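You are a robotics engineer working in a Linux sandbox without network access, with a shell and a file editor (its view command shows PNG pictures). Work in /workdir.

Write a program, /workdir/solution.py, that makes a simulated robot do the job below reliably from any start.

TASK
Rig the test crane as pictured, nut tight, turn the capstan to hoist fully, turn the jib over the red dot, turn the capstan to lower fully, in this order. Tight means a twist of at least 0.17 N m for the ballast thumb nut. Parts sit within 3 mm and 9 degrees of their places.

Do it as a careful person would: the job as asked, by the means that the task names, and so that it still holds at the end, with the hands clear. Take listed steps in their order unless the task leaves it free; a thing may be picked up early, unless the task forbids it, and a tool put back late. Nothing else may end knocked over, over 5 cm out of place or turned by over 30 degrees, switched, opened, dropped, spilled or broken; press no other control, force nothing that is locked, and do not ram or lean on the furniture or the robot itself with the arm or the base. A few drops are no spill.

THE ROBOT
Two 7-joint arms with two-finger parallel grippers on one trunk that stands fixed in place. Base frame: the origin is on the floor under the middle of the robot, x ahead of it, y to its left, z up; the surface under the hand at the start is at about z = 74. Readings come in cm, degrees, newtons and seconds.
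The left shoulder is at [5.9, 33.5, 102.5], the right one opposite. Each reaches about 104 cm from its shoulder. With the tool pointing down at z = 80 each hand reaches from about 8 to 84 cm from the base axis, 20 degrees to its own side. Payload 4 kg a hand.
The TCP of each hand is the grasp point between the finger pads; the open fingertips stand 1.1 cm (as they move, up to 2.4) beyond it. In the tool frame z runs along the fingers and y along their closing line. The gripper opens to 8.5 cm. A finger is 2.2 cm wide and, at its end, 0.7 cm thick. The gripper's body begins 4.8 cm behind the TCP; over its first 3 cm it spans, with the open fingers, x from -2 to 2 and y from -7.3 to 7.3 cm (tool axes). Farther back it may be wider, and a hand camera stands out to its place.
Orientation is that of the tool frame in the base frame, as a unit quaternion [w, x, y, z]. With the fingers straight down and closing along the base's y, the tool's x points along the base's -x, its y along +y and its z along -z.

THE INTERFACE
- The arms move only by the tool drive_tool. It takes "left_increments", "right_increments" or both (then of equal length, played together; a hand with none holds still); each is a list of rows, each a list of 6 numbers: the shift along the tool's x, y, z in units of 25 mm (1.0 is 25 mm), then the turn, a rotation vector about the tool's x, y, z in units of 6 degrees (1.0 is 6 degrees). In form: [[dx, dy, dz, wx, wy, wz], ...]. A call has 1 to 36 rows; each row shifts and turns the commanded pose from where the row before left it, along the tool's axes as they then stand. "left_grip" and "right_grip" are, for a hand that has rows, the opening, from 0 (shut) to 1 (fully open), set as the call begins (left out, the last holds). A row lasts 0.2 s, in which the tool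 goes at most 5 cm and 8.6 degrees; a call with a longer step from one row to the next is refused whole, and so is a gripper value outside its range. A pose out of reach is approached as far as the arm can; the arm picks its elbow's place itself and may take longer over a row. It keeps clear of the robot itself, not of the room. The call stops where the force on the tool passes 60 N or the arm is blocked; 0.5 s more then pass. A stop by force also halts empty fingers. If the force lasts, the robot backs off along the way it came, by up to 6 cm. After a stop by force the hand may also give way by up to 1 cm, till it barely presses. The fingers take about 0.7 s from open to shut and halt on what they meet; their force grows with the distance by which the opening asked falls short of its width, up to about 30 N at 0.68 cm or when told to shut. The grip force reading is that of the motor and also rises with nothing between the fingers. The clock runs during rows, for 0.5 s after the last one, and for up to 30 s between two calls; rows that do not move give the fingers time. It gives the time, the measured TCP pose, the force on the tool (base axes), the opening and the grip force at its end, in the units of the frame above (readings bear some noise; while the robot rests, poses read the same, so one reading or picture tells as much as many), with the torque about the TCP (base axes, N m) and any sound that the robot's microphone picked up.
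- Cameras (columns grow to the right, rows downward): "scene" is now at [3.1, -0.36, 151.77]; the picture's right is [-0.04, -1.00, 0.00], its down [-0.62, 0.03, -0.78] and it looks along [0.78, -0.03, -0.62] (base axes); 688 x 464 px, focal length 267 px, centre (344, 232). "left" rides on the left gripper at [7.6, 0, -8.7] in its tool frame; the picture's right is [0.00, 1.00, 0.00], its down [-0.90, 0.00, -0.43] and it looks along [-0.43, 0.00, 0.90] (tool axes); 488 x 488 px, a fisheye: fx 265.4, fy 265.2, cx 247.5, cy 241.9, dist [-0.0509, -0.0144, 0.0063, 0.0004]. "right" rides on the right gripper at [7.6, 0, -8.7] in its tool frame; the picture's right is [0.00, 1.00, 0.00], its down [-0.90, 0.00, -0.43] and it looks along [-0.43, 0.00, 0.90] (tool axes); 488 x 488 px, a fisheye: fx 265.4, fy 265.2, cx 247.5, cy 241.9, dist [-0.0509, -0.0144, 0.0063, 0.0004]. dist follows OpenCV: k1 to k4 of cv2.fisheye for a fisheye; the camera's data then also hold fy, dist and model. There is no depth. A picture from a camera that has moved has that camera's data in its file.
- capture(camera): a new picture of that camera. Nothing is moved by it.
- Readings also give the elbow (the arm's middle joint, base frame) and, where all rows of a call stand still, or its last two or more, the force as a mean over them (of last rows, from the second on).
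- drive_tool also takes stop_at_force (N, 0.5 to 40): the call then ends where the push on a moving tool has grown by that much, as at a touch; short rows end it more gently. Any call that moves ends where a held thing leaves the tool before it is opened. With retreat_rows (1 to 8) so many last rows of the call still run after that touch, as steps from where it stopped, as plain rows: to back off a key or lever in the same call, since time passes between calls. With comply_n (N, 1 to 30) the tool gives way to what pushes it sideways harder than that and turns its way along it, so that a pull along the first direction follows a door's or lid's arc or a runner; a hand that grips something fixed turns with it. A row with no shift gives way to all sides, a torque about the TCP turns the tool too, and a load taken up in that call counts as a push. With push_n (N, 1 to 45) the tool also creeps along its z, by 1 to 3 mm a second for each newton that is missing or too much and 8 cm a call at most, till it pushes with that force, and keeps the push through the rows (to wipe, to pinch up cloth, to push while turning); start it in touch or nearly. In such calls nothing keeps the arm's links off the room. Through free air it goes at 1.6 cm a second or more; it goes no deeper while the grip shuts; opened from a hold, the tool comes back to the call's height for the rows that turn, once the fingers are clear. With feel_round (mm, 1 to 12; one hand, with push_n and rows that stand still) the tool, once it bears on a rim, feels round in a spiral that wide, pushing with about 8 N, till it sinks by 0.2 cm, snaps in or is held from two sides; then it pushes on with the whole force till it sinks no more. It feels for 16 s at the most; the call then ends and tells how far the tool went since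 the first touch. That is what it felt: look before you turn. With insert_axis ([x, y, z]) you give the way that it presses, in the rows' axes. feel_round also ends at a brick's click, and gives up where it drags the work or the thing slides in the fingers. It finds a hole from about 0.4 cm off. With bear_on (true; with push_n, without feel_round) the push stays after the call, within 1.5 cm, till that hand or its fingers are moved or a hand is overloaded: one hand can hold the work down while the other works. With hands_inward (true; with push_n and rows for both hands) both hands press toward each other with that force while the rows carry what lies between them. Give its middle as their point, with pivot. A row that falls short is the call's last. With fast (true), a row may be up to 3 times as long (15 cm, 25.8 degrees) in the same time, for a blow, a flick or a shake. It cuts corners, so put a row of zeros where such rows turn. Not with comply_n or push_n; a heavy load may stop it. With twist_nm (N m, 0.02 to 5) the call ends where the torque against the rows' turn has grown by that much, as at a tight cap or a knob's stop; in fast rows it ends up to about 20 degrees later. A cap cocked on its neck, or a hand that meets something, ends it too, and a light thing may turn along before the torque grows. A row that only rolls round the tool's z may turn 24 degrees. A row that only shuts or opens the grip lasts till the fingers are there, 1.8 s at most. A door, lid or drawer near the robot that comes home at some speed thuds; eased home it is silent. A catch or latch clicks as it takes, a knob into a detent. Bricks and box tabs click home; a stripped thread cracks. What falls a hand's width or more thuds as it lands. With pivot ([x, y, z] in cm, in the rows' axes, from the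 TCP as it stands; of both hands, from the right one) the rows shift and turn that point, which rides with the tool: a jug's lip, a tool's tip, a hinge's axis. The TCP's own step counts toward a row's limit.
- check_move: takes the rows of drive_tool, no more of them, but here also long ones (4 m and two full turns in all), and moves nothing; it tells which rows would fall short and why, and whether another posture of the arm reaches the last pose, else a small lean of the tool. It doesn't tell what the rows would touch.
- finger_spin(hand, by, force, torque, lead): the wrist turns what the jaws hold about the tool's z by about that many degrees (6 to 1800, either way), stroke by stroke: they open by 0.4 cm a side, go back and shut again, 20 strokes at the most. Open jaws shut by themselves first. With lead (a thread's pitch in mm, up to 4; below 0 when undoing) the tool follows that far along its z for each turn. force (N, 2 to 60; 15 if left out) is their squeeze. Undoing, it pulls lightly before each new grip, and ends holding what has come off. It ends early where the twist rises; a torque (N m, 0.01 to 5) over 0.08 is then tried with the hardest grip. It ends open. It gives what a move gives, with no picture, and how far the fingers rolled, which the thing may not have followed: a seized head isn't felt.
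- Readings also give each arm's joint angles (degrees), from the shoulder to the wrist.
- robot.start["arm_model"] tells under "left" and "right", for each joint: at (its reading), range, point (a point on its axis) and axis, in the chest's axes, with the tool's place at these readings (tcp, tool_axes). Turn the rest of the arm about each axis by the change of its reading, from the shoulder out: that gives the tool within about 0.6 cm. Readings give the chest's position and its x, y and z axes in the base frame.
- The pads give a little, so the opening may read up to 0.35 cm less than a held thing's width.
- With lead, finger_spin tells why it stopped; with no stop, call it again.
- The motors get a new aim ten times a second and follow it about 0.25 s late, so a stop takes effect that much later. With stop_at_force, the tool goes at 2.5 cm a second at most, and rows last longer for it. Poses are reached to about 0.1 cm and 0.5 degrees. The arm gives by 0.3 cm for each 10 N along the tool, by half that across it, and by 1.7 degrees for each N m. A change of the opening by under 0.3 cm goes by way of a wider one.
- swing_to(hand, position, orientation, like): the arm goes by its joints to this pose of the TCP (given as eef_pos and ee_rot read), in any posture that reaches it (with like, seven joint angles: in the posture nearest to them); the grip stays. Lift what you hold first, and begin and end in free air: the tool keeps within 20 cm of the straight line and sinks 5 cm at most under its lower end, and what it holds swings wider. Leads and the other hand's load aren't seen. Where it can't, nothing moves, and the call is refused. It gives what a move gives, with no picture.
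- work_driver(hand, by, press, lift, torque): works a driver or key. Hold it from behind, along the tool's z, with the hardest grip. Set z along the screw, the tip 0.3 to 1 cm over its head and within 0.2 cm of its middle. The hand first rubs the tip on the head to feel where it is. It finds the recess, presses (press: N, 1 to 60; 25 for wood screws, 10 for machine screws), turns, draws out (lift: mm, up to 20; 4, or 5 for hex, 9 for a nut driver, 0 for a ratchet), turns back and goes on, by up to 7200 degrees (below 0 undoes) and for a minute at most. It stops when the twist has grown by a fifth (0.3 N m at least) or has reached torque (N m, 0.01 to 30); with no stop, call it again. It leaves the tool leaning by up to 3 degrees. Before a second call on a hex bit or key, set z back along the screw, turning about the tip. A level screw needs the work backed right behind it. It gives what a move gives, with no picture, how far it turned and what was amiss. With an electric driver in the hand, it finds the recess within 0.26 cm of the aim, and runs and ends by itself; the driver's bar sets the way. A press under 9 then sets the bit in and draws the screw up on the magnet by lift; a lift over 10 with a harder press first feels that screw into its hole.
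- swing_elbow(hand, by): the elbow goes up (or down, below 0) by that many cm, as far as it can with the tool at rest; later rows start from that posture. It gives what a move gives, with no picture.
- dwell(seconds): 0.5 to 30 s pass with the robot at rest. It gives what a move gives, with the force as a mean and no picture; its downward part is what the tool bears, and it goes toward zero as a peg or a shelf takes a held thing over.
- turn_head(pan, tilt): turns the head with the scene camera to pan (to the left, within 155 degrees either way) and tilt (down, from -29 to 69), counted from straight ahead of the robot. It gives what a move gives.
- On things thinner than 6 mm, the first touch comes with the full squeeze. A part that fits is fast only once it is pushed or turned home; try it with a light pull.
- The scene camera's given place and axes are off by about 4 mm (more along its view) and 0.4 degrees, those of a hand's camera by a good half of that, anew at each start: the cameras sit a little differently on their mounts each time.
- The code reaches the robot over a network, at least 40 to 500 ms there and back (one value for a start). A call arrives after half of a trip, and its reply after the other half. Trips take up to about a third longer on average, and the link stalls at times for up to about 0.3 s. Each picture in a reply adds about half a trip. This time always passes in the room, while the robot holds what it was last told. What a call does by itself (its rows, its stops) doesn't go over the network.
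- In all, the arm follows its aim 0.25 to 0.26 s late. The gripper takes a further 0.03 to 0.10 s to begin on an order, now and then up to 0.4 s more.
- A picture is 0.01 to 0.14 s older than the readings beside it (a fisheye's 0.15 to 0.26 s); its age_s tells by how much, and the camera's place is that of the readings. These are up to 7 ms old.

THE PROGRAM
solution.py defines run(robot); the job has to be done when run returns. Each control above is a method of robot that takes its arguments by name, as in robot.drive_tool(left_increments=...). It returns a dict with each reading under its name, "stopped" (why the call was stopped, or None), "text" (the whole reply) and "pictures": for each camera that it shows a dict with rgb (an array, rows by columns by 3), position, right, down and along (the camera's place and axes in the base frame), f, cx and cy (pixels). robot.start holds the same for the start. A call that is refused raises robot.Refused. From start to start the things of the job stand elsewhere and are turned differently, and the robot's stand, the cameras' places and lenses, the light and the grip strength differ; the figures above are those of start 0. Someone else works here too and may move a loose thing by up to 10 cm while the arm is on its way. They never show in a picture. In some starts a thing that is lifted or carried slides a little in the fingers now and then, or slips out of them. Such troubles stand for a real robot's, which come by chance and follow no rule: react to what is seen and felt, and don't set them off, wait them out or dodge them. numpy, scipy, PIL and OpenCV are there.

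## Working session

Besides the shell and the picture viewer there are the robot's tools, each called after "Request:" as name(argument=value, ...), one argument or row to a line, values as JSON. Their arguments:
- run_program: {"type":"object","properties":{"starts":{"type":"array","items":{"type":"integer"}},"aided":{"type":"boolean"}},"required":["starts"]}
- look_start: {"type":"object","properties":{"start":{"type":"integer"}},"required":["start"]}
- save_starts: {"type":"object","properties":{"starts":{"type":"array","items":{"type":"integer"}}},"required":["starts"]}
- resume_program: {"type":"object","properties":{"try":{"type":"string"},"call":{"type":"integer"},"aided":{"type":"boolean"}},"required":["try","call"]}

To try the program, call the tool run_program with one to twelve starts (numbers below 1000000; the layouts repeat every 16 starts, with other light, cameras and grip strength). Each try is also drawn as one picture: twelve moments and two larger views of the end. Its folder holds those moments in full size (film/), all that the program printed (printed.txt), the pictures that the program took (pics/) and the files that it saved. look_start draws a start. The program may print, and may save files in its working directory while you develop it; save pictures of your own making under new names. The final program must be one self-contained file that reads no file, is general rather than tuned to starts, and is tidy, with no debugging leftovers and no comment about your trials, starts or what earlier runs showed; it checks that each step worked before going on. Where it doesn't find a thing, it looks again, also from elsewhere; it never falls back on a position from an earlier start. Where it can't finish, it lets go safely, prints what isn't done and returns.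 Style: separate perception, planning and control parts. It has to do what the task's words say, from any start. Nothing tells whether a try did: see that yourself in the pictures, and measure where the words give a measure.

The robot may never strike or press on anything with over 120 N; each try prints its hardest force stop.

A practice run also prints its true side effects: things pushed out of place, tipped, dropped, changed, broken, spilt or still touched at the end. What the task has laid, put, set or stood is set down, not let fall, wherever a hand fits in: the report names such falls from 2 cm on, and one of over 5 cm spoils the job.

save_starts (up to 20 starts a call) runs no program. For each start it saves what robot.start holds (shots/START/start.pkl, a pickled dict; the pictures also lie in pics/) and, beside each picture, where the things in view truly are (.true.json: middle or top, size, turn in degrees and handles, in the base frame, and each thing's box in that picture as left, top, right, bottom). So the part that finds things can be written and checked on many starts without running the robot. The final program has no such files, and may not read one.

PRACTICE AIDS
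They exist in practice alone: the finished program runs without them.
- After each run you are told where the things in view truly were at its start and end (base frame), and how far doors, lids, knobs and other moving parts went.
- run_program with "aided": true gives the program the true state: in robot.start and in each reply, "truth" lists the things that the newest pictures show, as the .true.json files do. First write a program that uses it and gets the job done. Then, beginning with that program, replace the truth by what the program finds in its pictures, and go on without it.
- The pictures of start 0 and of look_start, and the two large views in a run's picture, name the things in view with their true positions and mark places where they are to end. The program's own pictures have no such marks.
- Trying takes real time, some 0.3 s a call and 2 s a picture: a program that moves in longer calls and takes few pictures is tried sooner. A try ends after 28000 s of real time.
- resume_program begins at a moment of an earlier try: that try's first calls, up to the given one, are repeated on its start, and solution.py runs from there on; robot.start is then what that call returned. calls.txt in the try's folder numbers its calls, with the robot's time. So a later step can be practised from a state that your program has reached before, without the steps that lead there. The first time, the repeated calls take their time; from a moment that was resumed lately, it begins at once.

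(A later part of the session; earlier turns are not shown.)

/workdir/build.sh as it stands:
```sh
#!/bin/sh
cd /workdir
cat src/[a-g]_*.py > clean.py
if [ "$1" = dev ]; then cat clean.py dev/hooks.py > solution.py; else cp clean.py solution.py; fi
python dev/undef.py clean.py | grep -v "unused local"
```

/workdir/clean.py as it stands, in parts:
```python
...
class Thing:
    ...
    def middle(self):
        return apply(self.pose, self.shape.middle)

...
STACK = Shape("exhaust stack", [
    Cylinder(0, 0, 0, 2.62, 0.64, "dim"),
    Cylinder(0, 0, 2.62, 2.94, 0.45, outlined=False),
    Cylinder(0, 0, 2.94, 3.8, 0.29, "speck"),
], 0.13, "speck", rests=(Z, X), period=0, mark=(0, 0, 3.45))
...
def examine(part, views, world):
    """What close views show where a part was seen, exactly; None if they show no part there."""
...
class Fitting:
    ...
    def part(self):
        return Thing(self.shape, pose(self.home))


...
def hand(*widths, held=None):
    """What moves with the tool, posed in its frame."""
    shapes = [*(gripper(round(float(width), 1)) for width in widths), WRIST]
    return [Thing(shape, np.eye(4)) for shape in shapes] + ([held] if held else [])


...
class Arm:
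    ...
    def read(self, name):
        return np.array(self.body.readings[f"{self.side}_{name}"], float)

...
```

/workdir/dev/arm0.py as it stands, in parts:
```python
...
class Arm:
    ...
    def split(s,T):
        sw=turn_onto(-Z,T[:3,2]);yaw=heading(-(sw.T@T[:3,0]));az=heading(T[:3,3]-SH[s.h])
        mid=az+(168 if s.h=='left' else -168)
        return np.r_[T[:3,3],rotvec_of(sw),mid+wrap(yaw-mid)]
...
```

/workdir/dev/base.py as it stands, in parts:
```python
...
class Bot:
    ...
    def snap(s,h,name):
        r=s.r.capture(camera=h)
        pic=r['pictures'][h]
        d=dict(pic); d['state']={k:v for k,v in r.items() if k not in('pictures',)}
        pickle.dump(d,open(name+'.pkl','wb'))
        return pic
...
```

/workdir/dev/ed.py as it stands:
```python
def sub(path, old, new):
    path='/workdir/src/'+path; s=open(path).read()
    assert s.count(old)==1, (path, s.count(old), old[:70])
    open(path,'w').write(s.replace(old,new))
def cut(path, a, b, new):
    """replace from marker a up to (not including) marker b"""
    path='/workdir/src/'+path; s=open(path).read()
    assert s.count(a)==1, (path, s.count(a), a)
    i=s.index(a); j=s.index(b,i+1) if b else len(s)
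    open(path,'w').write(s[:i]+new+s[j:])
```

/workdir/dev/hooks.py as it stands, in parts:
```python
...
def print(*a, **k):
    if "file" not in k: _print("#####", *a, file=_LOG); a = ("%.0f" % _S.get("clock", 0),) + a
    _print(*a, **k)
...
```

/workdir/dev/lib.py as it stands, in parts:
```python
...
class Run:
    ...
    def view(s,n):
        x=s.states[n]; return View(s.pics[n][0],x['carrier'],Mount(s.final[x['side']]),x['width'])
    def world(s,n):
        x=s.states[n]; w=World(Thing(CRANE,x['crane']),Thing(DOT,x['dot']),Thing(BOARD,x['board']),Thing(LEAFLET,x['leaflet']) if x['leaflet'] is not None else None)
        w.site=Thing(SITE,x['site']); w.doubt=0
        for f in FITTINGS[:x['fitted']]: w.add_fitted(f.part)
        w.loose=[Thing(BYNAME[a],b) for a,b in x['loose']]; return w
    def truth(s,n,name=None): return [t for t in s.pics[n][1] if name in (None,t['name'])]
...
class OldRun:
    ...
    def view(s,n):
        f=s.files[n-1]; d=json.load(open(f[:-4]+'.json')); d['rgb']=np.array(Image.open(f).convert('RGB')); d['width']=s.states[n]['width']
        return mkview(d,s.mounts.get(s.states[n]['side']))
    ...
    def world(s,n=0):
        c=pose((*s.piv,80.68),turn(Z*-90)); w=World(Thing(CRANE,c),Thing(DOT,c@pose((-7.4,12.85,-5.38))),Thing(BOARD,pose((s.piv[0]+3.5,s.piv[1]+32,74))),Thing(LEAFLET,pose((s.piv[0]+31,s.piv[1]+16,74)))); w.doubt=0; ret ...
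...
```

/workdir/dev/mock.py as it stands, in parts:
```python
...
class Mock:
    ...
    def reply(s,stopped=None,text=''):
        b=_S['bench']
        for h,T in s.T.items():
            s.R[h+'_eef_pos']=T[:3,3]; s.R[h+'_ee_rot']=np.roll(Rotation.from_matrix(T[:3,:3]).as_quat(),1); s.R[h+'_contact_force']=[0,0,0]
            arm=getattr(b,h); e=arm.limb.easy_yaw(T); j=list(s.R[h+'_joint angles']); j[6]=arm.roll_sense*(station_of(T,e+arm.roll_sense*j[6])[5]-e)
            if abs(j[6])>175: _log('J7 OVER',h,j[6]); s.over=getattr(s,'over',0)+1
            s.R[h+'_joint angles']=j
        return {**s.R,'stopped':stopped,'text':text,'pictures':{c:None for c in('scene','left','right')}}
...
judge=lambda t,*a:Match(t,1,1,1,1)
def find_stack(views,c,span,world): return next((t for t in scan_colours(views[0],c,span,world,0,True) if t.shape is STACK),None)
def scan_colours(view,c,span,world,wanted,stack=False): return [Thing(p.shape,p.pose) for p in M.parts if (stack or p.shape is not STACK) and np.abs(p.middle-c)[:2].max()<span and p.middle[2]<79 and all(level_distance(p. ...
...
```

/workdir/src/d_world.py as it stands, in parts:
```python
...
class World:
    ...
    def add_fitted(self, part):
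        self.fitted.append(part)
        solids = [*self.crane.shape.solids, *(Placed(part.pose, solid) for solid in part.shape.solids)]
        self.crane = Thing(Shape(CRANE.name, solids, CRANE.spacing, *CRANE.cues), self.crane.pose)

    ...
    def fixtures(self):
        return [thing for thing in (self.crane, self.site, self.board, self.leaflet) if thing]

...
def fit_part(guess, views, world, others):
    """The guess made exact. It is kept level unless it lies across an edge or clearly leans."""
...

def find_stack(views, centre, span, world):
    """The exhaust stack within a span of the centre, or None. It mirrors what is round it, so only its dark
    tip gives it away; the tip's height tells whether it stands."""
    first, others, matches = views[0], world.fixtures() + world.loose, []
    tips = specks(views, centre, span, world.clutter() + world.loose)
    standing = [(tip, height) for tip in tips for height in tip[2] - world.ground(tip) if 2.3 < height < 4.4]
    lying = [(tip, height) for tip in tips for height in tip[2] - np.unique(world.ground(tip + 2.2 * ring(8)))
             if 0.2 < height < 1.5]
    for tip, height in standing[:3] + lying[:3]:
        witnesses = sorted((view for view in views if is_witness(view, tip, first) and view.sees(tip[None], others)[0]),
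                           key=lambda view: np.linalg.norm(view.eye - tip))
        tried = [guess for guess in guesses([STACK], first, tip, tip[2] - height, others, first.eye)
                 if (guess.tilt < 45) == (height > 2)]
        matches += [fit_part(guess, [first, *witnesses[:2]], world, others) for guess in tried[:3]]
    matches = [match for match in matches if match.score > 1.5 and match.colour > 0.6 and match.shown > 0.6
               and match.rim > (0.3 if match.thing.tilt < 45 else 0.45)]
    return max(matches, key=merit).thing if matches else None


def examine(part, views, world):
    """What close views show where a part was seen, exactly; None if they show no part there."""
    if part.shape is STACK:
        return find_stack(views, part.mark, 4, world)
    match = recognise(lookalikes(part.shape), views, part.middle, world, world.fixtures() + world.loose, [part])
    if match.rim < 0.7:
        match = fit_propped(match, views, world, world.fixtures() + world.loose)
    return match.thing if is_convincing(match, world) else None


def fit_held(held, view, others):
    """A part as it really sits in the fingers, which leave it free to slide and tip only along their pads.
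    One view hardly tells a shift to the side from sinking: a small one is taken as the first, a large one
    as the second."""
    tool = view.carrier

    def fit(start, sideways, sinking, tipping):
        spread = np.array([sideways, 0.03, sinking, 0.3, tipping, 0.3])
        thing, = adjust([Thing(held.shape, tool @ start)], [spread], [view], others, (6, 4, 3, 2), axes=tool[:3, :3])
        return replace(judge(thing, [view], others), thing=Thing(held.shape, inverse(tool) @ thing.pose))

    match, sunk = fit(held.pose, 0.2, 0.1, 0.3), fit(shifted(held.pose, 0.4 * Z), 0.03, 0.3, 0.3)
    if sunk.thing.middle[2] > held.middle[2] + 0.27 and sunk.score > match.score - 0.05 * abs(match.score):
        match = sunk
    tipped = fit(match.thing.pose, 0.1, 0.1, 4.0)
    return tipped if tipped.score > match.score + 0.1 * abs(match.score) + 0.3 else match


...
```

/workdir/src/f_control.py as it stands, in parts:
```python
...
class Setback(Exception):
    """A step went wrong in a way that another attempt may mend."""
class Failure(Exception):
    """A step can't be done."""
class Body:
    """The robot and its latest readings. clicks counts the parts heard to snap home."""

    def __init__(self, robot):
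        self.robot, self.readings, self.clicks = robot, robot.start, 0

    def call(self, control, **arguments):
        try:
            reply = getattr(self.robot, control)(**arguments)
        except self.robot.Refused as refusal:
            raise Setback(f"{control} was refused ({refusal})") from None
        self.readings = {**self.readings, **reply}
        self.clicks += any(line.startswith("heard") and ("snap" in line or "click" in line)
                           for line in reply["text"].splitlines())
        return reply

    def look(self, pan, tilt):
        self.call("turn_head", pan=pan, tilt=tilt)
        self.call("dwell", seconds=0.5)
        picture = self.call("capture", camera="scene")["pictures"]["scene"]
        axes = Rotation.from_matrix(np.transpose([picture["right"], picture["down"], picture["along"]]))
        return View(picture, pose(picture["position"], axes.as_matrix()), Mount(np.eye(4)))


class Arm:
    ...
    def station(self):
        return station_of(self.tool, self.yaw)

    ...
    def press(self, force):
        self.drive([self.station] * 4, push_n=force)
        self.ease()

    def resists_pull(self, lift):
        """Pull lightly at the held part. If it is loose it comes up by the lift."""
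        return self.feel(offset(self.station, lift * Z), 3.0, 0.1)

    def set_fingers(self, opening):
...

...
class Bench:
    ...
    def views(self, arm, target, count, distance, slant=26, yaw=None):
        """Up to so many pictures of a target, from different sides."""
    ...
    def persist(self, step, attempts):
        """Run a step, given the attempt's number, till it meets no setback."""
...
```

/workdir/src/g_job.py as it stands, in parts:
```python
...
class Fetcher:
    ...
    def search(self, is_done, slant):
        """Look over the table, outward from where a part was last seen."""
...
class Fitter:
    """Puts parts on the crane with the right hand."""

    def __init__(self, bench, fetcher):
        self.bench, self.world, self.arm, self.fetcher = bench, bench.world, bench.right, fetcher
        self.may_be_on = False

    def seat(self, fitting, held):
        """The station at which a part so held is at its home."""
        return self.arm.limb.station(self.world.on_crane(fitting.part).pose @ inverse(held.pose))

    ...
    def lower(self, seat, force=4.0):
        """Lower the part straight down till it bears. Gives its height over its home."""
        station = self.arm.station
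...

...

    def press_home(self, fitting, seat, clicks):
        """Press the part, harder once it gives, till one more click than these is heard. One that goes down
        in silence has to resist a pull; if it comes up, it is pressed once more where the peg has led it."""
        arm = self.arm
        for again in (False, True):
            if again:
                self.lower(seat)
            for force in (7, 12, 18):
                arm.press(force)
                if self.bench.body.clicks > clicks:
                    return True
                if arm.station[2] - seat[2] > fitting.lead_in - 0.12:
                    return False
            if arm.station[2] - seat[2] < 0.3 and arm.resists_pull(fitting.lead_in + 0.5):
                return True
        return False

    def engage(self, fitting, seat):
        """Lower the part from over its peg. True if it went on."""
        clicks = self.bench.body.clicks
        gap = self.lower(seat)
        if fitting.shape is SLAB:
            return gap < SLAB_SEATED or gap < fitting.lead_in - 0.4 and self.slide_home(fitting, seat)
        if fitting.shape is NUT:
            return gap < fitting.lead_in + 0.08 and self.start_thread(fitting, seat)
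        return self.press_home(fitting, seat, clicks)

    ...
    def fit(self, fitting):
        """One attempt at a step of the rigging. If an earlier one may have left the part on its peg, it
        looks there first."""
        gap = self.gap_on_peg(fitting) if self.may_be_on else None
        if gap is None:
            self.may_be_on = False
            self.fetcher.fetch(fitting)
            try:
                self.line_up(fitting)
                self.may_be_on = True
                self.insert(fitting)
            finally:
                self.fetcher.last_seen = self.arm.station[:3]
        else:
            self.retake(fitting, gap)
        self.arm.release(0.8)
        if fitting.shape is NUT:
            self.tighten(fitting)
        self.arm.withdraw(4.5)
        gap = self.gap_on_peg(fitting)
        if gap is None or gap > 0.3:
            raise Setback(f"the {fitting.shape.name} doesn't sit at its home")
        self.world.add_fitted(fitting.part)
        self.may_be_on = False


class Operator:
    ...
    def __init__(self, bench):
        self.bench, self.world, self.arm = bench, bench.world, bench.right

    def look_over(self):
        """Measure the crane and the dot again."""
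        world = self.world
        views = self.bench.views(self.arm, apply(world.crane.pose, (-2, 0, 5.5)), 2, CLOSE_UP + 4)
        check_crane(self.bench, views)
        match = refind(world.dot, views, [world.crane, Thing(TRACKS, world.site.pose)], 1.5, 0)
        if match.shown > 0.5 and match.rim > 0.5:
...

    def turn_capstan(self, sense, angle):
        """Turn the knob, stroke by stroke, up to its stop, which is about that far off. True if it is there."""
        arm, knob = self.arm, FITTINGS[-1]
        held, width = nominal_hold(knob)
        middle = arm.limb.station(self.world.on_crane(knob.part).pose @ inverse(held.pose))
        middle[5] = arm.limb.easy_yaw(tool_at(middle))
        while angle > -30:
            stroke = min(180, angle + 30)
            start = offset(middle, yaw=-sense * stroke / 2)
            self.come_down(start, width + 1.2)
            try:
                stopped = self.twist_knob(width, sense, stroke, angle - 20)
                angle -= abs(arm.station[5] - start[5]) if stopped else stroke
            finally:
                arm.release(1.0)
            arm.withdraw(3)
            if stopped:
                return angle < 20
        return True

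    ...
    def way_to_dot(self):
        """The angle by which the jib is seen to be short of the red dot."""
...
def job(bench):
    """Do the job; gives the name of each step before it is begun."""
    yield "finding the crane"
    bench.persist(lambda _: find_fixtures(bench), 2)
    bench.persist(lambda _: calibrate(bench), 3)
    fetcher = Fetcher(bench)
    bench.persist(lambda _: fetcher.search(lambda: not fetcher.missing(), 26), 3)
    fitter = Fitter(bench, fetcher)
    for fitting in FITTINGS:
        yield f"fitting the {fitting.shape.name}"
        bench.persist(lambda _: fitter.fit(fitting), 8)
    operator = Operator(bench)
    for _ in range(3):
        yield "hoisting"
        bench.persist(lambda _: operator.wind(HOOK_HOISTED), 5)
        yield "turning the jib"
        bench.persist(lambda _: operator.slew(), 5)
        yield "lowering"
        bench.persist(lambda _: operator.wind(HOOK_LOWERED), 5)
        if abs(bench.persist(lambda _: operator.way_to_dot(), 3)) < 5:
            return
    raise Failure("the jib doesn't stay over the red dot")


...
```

```bash
cd /workdir && cat > /tmp/x.py <<'E'
from ed import *
sub('d_world.py','held.middle[2] + 0.27 and','held.middle[2] + 0.33 and')
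sub('d_world.py','''def find_stack(views, centre, span, world):
    """The exhaust stack within a span of the centre, or None. It mirrors what is round it, so only its dark
    tip gives it away; the tip's height tells whether it stands."""
    first, others, matches = views[0], world.fixtures() + world.loose, []
''','''def find_stack(views, centre, span, world, earlier=()):
    """The exhaust stack within a span of the centre, or None. It mirrors what is round it, so only its dark
    tip gives it away; the tip's height tells whether it stands. Earlier poses whose tip still shows are
    tried too."""
    first, others = views[0], world.fixtures() + world.loose
''')
sub('d_world.py','''             if 0.2 < height < 1.5]
''','''             if 0 < height < 1.7]
    matches = [fit_part(part, views, world, others) for part in earlier
               if any(np.linalg.norm(tip - part.mark) < 1 for tip in tips)]
''')
sub('d_world.py','return find_stack(views, part.mark, 4, world)','return find_stack(views, part.mark, 4, world, [part])')

sub('f_control.py','''"""The robot and its latest readings. clicks counts the parts heard to snap home."""''',
 '''"""The robot and its latest readings. snapped counts the parts heard to snap home, less those heard to
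    pop off again."""''')
sub('f_control.py','self.robot, self.readings, self.clicks = robot','self.robot, self.readings, self.snapped = robot')
sub('f_control.py','''        self.clicks += any(line.startswith("heard") and ("snap" in line or "click" in line)
                           for line in reply["text"].splitlines())
''','''        heard = " ".join(line for line in reply["text"].splitlines() if line.startswith("heard"))
        self.snapped += heard.count("snap") + heard.count("click") - heard.count("pop")
''')

sub('g_job.py','''    """Puts parts on the crane with the right hand."""''','''    """Puts parts on the crane with the right hand. silences counts how often the present one has gone down
    without a sound."""''')
sub('g_job.py','''bench.right, fetcher
        self.may_be_on = False
''','''bench.right, fetcher
        self.may_be_on, self.silences, self.snapped_before = False, 0, bench.body.snapped
''')
cut('g_job.py','    def press_home(','    def engage(','''    def press_home(self, fitting, seat):
        """Press the part, harder once it gives, till it is heard to snap. One that goes down in silence is
        pulled up and pressed once more where the peg has led it. If it sticks, it needs a fresh hold; it
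        counts as fast only when that doesn't help."""
        arm = self.arm
        for again in (False, True):
            if again:
                self.lower(seat)
            for force in (7, 12, 18):
                arm.press(force)
                if self.bench.body.snapped > self.snapped_before:
                    return True
                if arm.station[2] - seat[2] > fitting.lead_in - 0.12:
                    return False
            if arm.station[2] - seat[2] < 0.3 and arm.resists_pull(fitting.lead_in + 0.5):
                self.silences += 1
                if self.silences < 3:
                    raise Setback(f"the {fitting.shape.name} wasn't heard to snap home")
                return True
        return False

''')
sub('g_job.py','''        clicks = self.bench.body.clicks
''','')
sub('g_job.py','self.press_home(fitting, seat, clicks)','self.press_home(fitting, seat)')
sub('g_job.py','''        self.world.add_fitted(fitting.part)
        self.may_be_on = False
''','''        self.world.add_fitted(fitting.part)
        self.may_be_on, self.silences, self.snapped_before = False, 0, self.bench.body.snapped
''')
sub('g_job.py','''        self.bench, self.world, self.arm = bench, bench.world, bench.right

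    def look_over''','''        self.bench, self.world, self.arm = bench, bench.world, bench.right
        self.snapped_when_rigged = bench.body.snapped

    @property
    def has_popped(self):
        return self.bench.body.snapped < self.snapped_when_rigged

    def look_over''')
sub('g_job.py','''    def turn_capstan(self''','''    def refasten_knob(self):
        """Press the knob between the fingers home again, if it was heard to pop off."""
        for force in (7, 12, 18):
            if self.has_popped:
                self.arm.set_fingers(0)
                self.arm.press(force)

    def turn_capstan(self''')
sub('g_job.py','''if stopped else stroke
''','''if stopped else stroke
                self.refasten_knob()
''')
sub('g_job.py','''        if abs(bench.persist(lambda _: operator.way_to_dot(), 3)) < 5:
''','''        yield "checking the crane"
        if operator.has_popped:
            raise Failure("a part was heard to pop off")
        if abs(bench.persist(lambda _: operator.way_to_dot(), 3)) < 5:
''')
E
PYTHONPATH=dev python3 /tmp/x.py && sed -i 's/def find_stack(views,c,span,world)/def find_stack(views,c,span,world,e=())/' dev/mock.py && ./build.sh dev; sh dev/lg.sh 024_start328 | grep -n "find_stack\|Setback\|PIC" | awk '/find_stack|Setback/{print prev; print} {prev=$0}' | cut -c1-200; grep -n "def specks" -A42 src/c_vision.py
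```

```text
unused globals ['run']
long lines []
61:59 t=81.8 search>views>_look>look capture l  PIC 15
65:   * find_stack None
67:62 t=84.0 search>views>_look>look capture l  PIC 16
69:   * find_stack None
72:66 t=87.3 search>views>_look>look capture l  PIC 17
76:   * find_stack exhaust stack [58.93,16.75,76.52] yaw -1.5 tilt 0.0 ERR [0.03,0.05,0.02] tyaw -73.0 ttilt 0
181:172 t=232.8 take>pick>_look>look capture r  PIC 36
187:##### Setback: the ballast slab slipped out of the right hand.
406:397 t=680.3 take>pick>_look>look capture r  PIC 70
408:##### Setback: the engine hood has been moved.
462:449 t=743.5 inspect>views>_look>look capture l  PIC 80
463:   * find_stack exhaust stack [59.0,16.69,76.56] yaw 2.4 tilt 0.1 ERR [0.1,-0.01,0.06] tyaw -73.0 ttilt 0
484:474 t=783.1 inspect>views>_look>look capture r  PIC 83
485:   * find_stack exhaust stack [38.65,-0.61,75.92] yaw -3.3 tilt 0.1 ERR [0.05,-0.01,0.02] tyaw 135.0 ttilt 0
488:478 t=787.9 take>pick>_look>look capture r  PIC 84
494:##### Setback: the exhaust stack slipped out of the right hand.
497:487 t=800.9 search>views>_look>look capture r  PIC 85
499:   * find_stack None
502:491 t=805.4 search>views>_look>look capture r  PIC 86
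504:   * find_stack None
507:495 t=810.2 search>views>_look>look capture r  PIC 87
509:   * find_stack None
512:499 t=814.8 search>views>_look>look capture r  PIC 88
514:   * find_stack None
517:503 t=819.0 search>views>_look>look capture r  PIC 89
519:   * find_stack None
522:507 t=824.4 search>views>_look>look capture r  PIC 90
524:   * find_stack None
530:515 t=837.6 search>views>_look>look capture l  PIC 91
532:   * find_stack None
535:519 t=841.8 search>views>_look>look capture l  PIC 92
537:   * find_stack exhaust stack [47.79,-6.31,75.88] yaw 5.4 tilt 90.0 ERR [-0.01,-0.11,-0.12] tyaw -89.0 ttilt 91
546:531 t=856.8 inspect>views>_look>look capture r  PIC 94
547:   * find_stack None
547:   * find_stack None
548:##### Setback: the exhaust stack isn't where it was seen.
551:535 t=860.4 search>views>_look>look capture r  PIC 95
553:   * find_stack None
555:538 t=862.2 search>views>_look>look capture r  PIC 96
557:   * find_stack None
560:542 t=865.6 search>views>_look>look capture r  PIC 97
562:   * find_stack exhaust stack [47.79,-6.2,76.0] yaw 147.4 tilt 90.0 ERR [-0.01,0.0,-0.0] tyaw -89.0 ttilt 91
568:550 t=872.9 inspect>views>_look>look capture r  PIC 99
569:   * find_stack None
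569:   * find_stack None
570:##### Setback: the exhaust stack isn't where it was seen.
573:554 t=876.5 search>views>_look>look capture r  PIC 100
575:   * find_stack None
577:557 t=878.3 search>views>_look>look capture r  PIC 101
579:   * find_stack None
582:561 t=881.8 search>views>_look>look capture r  PIC 102
584:   * find_stack exhaust stack [47.8,-6.35,75.89] yaw 104.1 tilt 90.2 ERR [0.0,-0.15,-0.11] tyaw -89.0 ttilt 91
587:565 t=886.2 search>views>_look>look capture r  PIC 103
589:   * find_stack None
592:569 t=891.7 search>views>_look>look capture r  PIC 104
594:   * find_stack None
600:577 t=904.5 search>views>_look>look capture l  PIC 105
602:   * find_stack exhaust stack [47.8,-6.13,75.92] yaw -22.1 tilt 90.0 ERR [-0.0,0.07,-0.08] tyaw -89.0 ttilt 91
604:580 t=908.1 search>views>_look>look capture l  PIC 106
606:   * find_stack exhaust stack [47.78,-6.27,75.74] yaw -18.0 tilt 79.6 ERR [-0.02,-0.07,-0.26] tyaw -89.0 ttilt 91
609:584 t=912.2 search>views>_look>look capture l  PIC 107
611:   * find_stack None
614:588 t=915.9 search>views>_look>look capture l  PIC 108
616:   * find_stack None
618:591 t=918.7 search>views>_look>look capture l  PIC 109
620:   * find_stack None
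622:594 t=921.7 search>views>_look>look capture l  PIC 110
624:   * find_stack None
626:597 t=924.4 search>views>_look>look capture l  PIC 111
628:   * find_stack None
633:604 t=934.4 search>views>_look>look capture r  PIC 112
635:   * find_stack None
638:608 t=939.7 search>views>_look>look capture r  PIC 113
640:   * find_stack exhaust stack [47.96,-6.36,75.61] yaw 179.2 tilt 95.7 ERR [0.16,-0.16,-0.39] tyaw -89.0 ttilt 91
643:612 t=946.0 search>views>_look>look capture r  PIC 114
645:   * find_stack None
647:615 t=949.8 search>views>_look>look capture r  PIC 115
649:   * find_stack None
655:623 t=963.2 search>views>_look>look capture l  PIC 116
657:   * find_stack None
660:627 t=967.5 search>views>_look>look capture l  PIC 117
662:   * find_stack None
665:631 t=971.1 search>views>_look>look capture l  PIC 118
667:   * find_stack None
669:634 t=974.2 search>views>_look>look capture l  PIC 119
671:   * find_stack None
673:637 t=976.6 search>views>_look>look capture l  PIC 120
675:   * find_stack None
677:640 t=979.5 search>views>_look>look capture l  PIC 121
679:   * find_stack None
681:643 t=981.9 search>views>_look>look capture l  PIC 122
683:   * find_stack None
686:647 t=985.8 search>views>_look>look capture l  PIC 123
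688:   * find_stack None
694:655 t=995.7 search>views>_look>look capture r  PIC 124
696:   * find_stack None
698:658 t=997.6 search>views>_look>look capture r  PIC 125
700:   * find_stack None
702:661 t=1000.5 search>views>_look>look capture r  PIC 126
704:   * find_stack None
707:665 t=1004.3 search>views>_look>look capture r  PIC 127
709:   * find_stack None
712:669 t=1010.7 search>views>_look>look capture r  PIC 128
714:   * find_stack None
719:676 t=1022.8 search>views>_look>look capture l  PIC 129
721:   * find_stack exhaust stack [47.81,-6.14,75.93] yaw -3.1 tilt 90.0 ERR [0.01,0.06,-0.07] tyaw -89.0 ttilt 91
729:687 t=1036.5 inspect>views>_look>look capture r  PIC 131
730:   * find_stack None
730:   * find_stack None
731:##### Setback: the exhaust stack isn't where it was seen.
735:692 t=1041.0 search>views>_look>look capture r  PIC 132
737:   * find_stack None
740:696 t=1044.8 search>views>_look>look capture r  PIC 133
742:   * find_stack None
744:699 t=1047.1 search>views>_look>look capture r  PIC 134
746:   * find_stack None
748:702 t=1049.9 search>views>_look>look capture r  PIC 135
750:   * find_stack None
753:706 t=1054.5 search>views>_look>look capture r  PIC 136
755:   * find_stack None
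761:714 t=1066.3 search>views>_look>look capture l  PIC 137
763:   * find_stack exhaust stack [47.8,-6.23,75.8] yaw -13.9 tilt 81.2 ERR [-0.0,-0.03,-0.2] tyaw -89.0 ttilt 91
772:726 t=1081.3 inspect>views>_look>look capture r  PIC 139
773:   * find_stack None
773:   * find_stack None
774:##### Setback: the exhaust stack isn't where it was seen.
777:730 t=1085.0 search>views>_look>look capture r  PIC 140
779:   * find_stack None
781:733 t=1087.7 search>views>_look>look capture r  PIC 141
783:   * find_stack None
786:737 t=1091.0 search>views>_look>look capture r  PIC 142
788:   * find_stack None
791:741 t=1095.0 search>views>_look>look capture r  PIC 143
793:   * find_stack None
796:745 t=1099.9 search>views>_look>look capture r  PIC 144
798:   * find_stack None
803:752 t=1110.3 search>views>_look>look capture l  PIC 145
805:   * find_stack exhaust stack [47.79,-6.22,75.88] yaw 86.1 tilt 88.8 ERR [-0.01,-0.02,-0.12] tyaw -89.0 ttilt 91
807:755 t=1113.8 search>views>_look>look capture l  PIC 146
809:   * find_stack exhaust stack [47.8,-6.22,75.87] yaw 1.3 tilt 80.6 ERR [0.0,-0.02,-0.13] tyaw -89.0 ttilt 91
811:758 t=1117.1 search>views>_look>look capture l  PIC 147
813:   * find_stack None
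815:761 t=1119.4 search>views>_look>look capture l  PIC 148
817:   * find_stack None
820:765 t=1123.3 search>views>_look>look capture l  PIC 149
822:   * find_stack None
825:769 t=1127.5 search>views>_look>look capture l  PIC 150
827:   * find_stack None
830:773 t=1131.5 search>views>_look>look capture l  PIC 151
832:   * find_stack None
838:781 t=1143.0 search>views>_look>look capture r  PIC 152
840:   * find_stack None
843:785 t=1148.5 search>views>_look>look capture r  PIC 153
845:   * find_stack exhaust stack [47.96,-6.27,75.7] yaw -142.7 tilt 96.7 ERR [0.16,-0.07,-0.3] tyaw -89.0 ttilt 91
848:789 t=1154.8 search>views>_look>look capture r  PIC 154
850:   * find_stack None
852:792 t=1158.5 search>views>_look>look capture r  PIC 155
854:   * find_stack None
859:799 t=1170.6 search>views>_look>look capture l  PIC 156
861:   * find_stack None
864:803 t=1174.4 search>views>_look>look capture l  PIC 157
866:   * find_stack None
868:806 t=1177.0 search>views>_look>look capture l  PIC 158
870:   * find_stack None
873:810 t=1181.2 search>views>_look>look capture l  PIC 159
875:   * find_stack None
878:814 t=1184.8 search>views>_look>look capture l  PIC 160
880:   * find_stack None
882:817 t=1187.7 search>views>_look>look capture l  PIC 161
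884:   * find_stack None
887:821 t=1191.3 search>views>_look>look capture l  PIC 162
889:   * find_stack None
891:824 t=1195.0 search>views>_look>look capture l  PIC 163
893:   * find_stack None
897:830 t=1202.4 search>views>_look>look capture r  PIC 164
899:   * find_stack None
901:833 t=1204.4 search>views>_look>look capture r  PIC 165
903:   * find_stack None
905:836 t=1207.3 search>views>_look>look capture r  PIC 166
907:   * find_stack None
909:839 t=1210.2 search>views>_look>look capture r  PIC 167
911:   * find_stack None
914:843 t=1215.7 search>views>_look>look capture r  PIC 168
916:   * find_stack None
921:850 t=1227.3 search>views>_look>look capture l  PIC 169
923:   * find_stack exhaust stack [47.8,-6.15,75.96] yaw -4.3 tilt 90.0 ERR [-0.0,0.05,-0.04] tyaw -89.0 ttilt 91
932:862 t=1241.5 inspect>views>_look>look capture r  PIC 171
933:   * find_stack None
933:   * find_stack None
934:##### Setback: the exhaust stack isn't where it was seen.
937:866 t=1245.0 search>views>_look>look capture r  PIC 172
939:   * find_stack None
942:870 t=1248.2 search>views>_look>look capture r  PIC 173
944:   * find_stack None
946:873 t=1251.2 search>views>_look>look capture r  PIC 174
948:   * find_stack None
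951:877 t=1255.2 search>views>_look>look capture r  PIC 175
953:   * find_stack None
956:881 t=1259.8 search>views>_look>look capture r  PIC 176
958:   * find_stack None
964:889 t=1271.5 search>views>_look>look capture l  PIC 177
966:   * find_stack exhaust stack [47.8,-6.21,75.92] yaw -52.4 tilt 86.8 ERR [-0.0,-0.01,-0.08] tyaw -89.0 ttilt 91
974:900 t=1286.1 inspect>views>_look>look capture r  PIC 179
975:   * find_stack exhaust stack [47.8,-6.19,75.98] yaw 148.0 tilt 90.0 ERR [0.0,0.01,-0.02] tyaw -89.0 ttilt 91
1004:934 t=1342.1 inspect>views>_look>look capture r  PIC 182
1005:   * find_stack exhaust stack [38.58,-0.47,75.85] yaw -1.5 tilt 0.1 ERR [-0.02,0.03,-0.05] tyaw 105.0 ttilt 0
1051:977 t=1401.4 relay>pick>_look>look capture r  PIC 190
1057:##### Setback: the cab slipped out of the right hand.
1077:1005 t=1442.7 relay>pick>_look>look capture r  PIC 194
1083:##### Setback: the right hand has no free way to its aim.
300:def specks(views, centre, span, known):
301-    """Where the unexplained dark spots of the first view are in space, by the other views that show them
302-    too; the clearest first."""
303-    first, heights = views[0], TABLE + np.arange(0.3, 5.4, 0.15)
304-    points, values = level_map(first, first.spots, centre, span, TABLE + 2.5)
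305-    peaks = (values == cv2.dilate(values, np.ones((7, 7)))) & (values > FAINTEST_SPOT)
306-    points = points[peaks.ravel()][np.argsort(-values[peaks])]
307-    found = []
308-    for point in points[unexplained(first, points, known)][:20]:
309-        line = first.eye + np.outer((heights - first.eye[2]) / (point[2] - first.eye[2]), point - first.eye)
310-        support, witnesses = np.zeros(len(line)), np.zeros(len(line))
311-        for view in views[1:]:
312-            if is_witness(view, point, first):
313-                seen = view.sees(line, known)
314-                support += seen * lookup(view.spots, view.project(line)[None])[0].clip(0, 4 * FAINTEST_SPOT)
315-                witnesses += seen
316-        support /= witnesses + 0.3
317-        if support.max() > FAINTEST_SPOT:
318-            found.append((support.max(), line[support.argmax()]))
319-    return [point for _, point in sorted(found, key=lambda pair: -pair[0])]
```

```bash
cd /workdir && export OMP_NUM_THREADS=1 OPENBLAS_NUM_THREADS=1 && cat > dev/tmp.py <<'E'
exec(open('/workdir/dev/lib.py').read())
names=sorted(f.split('/')[-1] for f in glob.glob('/workdir/runs/*') if f.split('/')[-1][:3] in ('022','023','024'))
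for name in names:
    R=Run(name); pic=0; last=''
    for l in open('/workdir/runs/%s/log.txt'%name):
        m=re.search(r'PIC (\d+)',l)
        if m: pic=int(m[1]); last=l
        if '* find_stack' in l and 'inspect' in last:
            w=R.world(pic); part=[p for p in w.loose if p.shape is STACK][0]; w.loose.remove(part)
            t=examine(part,[R.view(pic-1),R.view(pic)],w)
            tr=R.truth(pic,'exhaust stack')
            print(name,pic,'was','None' if 'None' in l else re.search(r'ERR \[.*?\]',l)[0],'now',t and (np.round(t.middle-tr[0]['centre'],2),round(t.tilt),tr[0]['tilt']))
E
time python3 dev/tmp.py
```

```text
022_start204 82 was ERR [0.14, -0.03, -0.04] now (array([ 0.14, -0.02, -0.05]), 0, 0)
022_start204 85 was ERR [0.08, 0.02, 0.03] now (array([0.08, 0.02, 0.03]), 0, 0)
022_start205 75 was ERR [0.06, -0.05, 0.05] now (array([ 0.06, -0.05,  0.05]), 0, 0)
022_start205 78 was ERR [0.02, -0.03, 0.05] now (array([ 0.02, -0.03,  0.05]), 0, 0)
022_start211 74 was ERR [0.03, -0.03, -0.08] now (array([ 0.03, -0.03, -0.08]), 0, 0)
022_start211 77 was ERR [-0.04, 0.04, 0.14] now (array([-0.04,  0.04,  0.14]), 0, 0)
022_start212 65 was ERR [0.06, 0.02, 0.07] now (array([0.06, 0.02, 0.07]), 0, 0)
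022_start212 68 was ERR [-0.02, -0.01, 0.02] now (array([-0.02, -0.01,  0.02]), 0, 0)
022_start214 67 was ERR [0.09, 0.03, -0.11] now (array([ 0.09,  0.03, -0.1 ]), 0, 0)
022_start214 74 was ERR [0.02, -0.2, -0.16] now (array([ 0.02, -0.2 , -0.16]), 90, 90)
022_start214 76 was ERR [0.09, -0.08, 0.02] now (array([ 0.09, -0.08,  0.02]), 90, 90)
022_start214 79 was ERR [-0.07, -0.03, 0.03] now (array([-0.07, -0.03,  0.03]), 90, 90)
022_start214 82 was ERR [0.04, 0.07, 0.05] now (array([0.04, 0.07, 0.05]), 0, 0)
023_start296 79 was ERR [0.11, 0.05, 0.11] now (array([0.11, 0.05, 0.1 ]), 0, 0)
023_start296 82 was ERR [0.05, -0.13, 0.05] now (array([ 0.05, -0.13,  0.05]), 0, 0)
023_start297 81 was ERR [0.16, 0.02, 0.16] now (array([0.16, 0.02, 0.16]), 0, 0)
023_start297 84 was ERR [0.01, -0.01, 0.05] now (array([ 0.01, -0.01,  0.05]), 0, 0)
023_start298 87 was ERR [-0.02, -0.02, 0.03] now (array([-0.02, -0.02,  0.03]), 0, 0)
023_start299 64 was ERR [0.01, 0.03, 0.06] now (array([0.01, 0.03, 0.06]), 0, 0)
023_start300 72 was ERR [0.07, 0.02, 0.07] now (array([0.07, 0.02, 0.07]), 0, 0)
023_start300 75 was ERR [0.02, -0.04, 0.02] now (array([ 0.02, -0.04,  0.02]), 0, 0)
023_start301 71 was ERR [0.05, 0.0, 0.1] now (array([0.05, 0.  , 0.1 ]), 0, 0)
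023_start301 74 was ERR [0.02, -0.05, 0.06] now (array([ 0.02, -0.05,  0.05]), 0, 0)
023_start302 72 was ERR [0.07, 0.02, -0.03] now (array([ 0.07,  0.02, -0.03]), 0, 0)
023_start302 75 was ERR [-0.02, -0.02, 0.01] now (array([-0.02, -0.02,  0.01]), 0, 0)
023_start303 71 was ERR [0.11, 0.04, 0.12] now (array([0.11, 0.04, 0.12]), 0, 0)
023_start303 74 was ERR [0.04, 0.02, -0.03] now (array([ 0.04,  0.02, -0.03]), 0, 0)
023_start304 69 was ERR [0.1, -0.04, -0.06] now (array([ 0.1 , -0.04, -0.05]), 0, 0)
023_start304 72 was ERR [0.02, -0.03, 0.06] now (array([ 0.02, -0.03,  0.06]), 0, 0)
023_start305 76 was ERR [0.06, -0.02, 0.05] now (array([ 0.06, -0.02,  0.04]), 0, 0)
023_start305 79 was ERR [0.04, -0.03, 0.1] now (array([ 0.04, -0.03,  0.1 ]), 0, 0)
023_start305 85 was ERR [0.02, 0.01, 0.04] now (array([0.02, 0.01, 0.04]), 0, 0)
023_start306 72 was ERR [0.0, -0.08, 0.03] now (array([ 0.  , -0.08,  0.03]), 0, 0)
023_start306 75 was ERR [-0.06, -0.02, 0.0] now (array([-0.06, -0.02,  0.  ]), 0, 0)
023_start311 76 was ERR [0.04, 0.02, 0.12] now (array([0.04, 0.02, 0.12]), 0, 0)
023_start311 79 was ERR [0.01, 0.04, 0.01] now (array([0.01, 0.04, 0.01]), 0, 0)
024_start307 67 was ERR [0.06, -0.04, -0.01] now (array([ 0.06, -0.04, -0.01]), 0, 0)
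024_start307 70 was ERR [0.02, -0.01, 0.04] now (array([ 0.02, -0.01,  0.04]), 0, 0)
024_start308 65 was ERR [0.01, -0.01, 0.06] now (array([ 0.01, -0.01,  0.06]), 0, 0)
024_start308 68 was ERR [0.05, -0.05, -0.02] now (array([ 0.05, -0.05, -0.02]), 0, 0)
024_start309 73 was ERR [0.04, -0.02, 0.1] now (array([ 0.04, -0.02,  0.1 ]), 0, 0)
024_start309 76 was ERR [-0.02, -0.05, 0.04] now (array([-0.02, -0.05,  0.04]), 0, 0)
024_start310 67 was ERR [0.11, -0.03, -0.07] now (array([ 0.1 , -0.02, -0.07]), 0, 0)
024_start310 70 was ERR [-0.05, -0.01, -0.02] now (array([-0.04, -0.01, -0.02]), 0, 0)
024_start322 86 was ERR [-0.01, -0.06, 0.07] now (array([-0.01, -0.06,  0.07]), 0, 0)
024_start322 89 was ERR [0.01, -0.04, 0.09] now (array([ 0.01, -0.04,  0.09]), 0, 0)
024_start327 76 was ERR [0.05, 0.04, 0.09] now (array([0.05, 0.04, 0.09]), 0, 0)
024_start327 79 was ERR [0.02, -0.02, 0.02] now (array([ 0.02, -0.02,  0.02]), 0, 0)
024_start328 80 was ERR [0.1, -0.01, 0.06] now (array([ 0.1 , -0.01,  0.07]), 0, 0)
024_start328 83 was ERR [0.05, -0.01, 0.02] now (array([ 0.05, -0.01,  0.02]), 0, 0)
024_start328 94 was None now (array([-0.02,  0.  , -0.05]), 90, 91)
024_start328 99 was None now (array([-0.01,  0.03, -0.01]), 90, 91)
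024_start328 131 was None now (array([-0.01,  0.01,  0.01]), 91, 91)
024_start328 139 was None now (array([-0.01, -0.  , -0.04]), 91, 91)
024_start328 171 was None now (array([-0.01,  0.  , -0.04]), 91, 91)
024_start328 179 was ERR [0.0, 0.01, -0.02] now (array([ 0.  ,  0.01, -0.02]), 90, 91)
024_start328 182 was ERR [-0.02, 0.03, -0.05] now (array([-0.02,  0.03, -0.05]), 0, 0)
024_start329 71 was ERR [0.15, 0.07, 0.08] now (array([0.15, 0.07, 0.08]), 0, 0)
024_start329 74 was ERR [-0.04, 0.03, 0.04] now (array([-0.04,  0.03,  0.04]), 0, 0)
024_start330 83 was ERR [-0.04, -0.02, 0.05] now (array([-0.04, -0.02,  0.05]), 0, 0)
024_start331 64 was ERR [0.01, -0.01, 0.03] now (array([ 0.01, -0.01,  0.03]), 0, 0)
024_start333 71 was ERR [0.03, -0.05, -0.05] now (array([ 0.03, -0.05, -0.05]), 0, 0)
024_start333 74 was ERR [-0.02, -0.1, 0.07] now (array([-0.02, -0.1 ,  0.07]), 0, 0)
024_start335 94 was ERR [0.16, -0.03, 0.09] now (array([ 0.16, -0.03,  0.09]), 0, 0)
024_start335 97 was ERR [0.02, -0.01, 0.01] now (array([ 0.02, -0.01,  0.01]), 0, 0)
real	0m26.230s
user	0m24.602s
sys	0m1.259s
```

```bash
cd /workdir && export OMP_NUM_THREADS=1 OPENBLAS_NUM_THREADS=1 && for n in 3 12; do python3 dev/mock.py $n | tail -7; done
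```

```text
489 Now hoisting.
548 Now turning the jib.
579 Now lowering.
638 Now checking the crane.
641 The crane is rigged and tested.
644 calls 616 pics 116 cpu 14
over 0
525 Now hoisting.
582 Now turning the jib.
612 Now lowering.
674 Now checking the crane.
678 The crane is rigged and tested.
681 calls 643 pics 119 cpu 16
over 0
```

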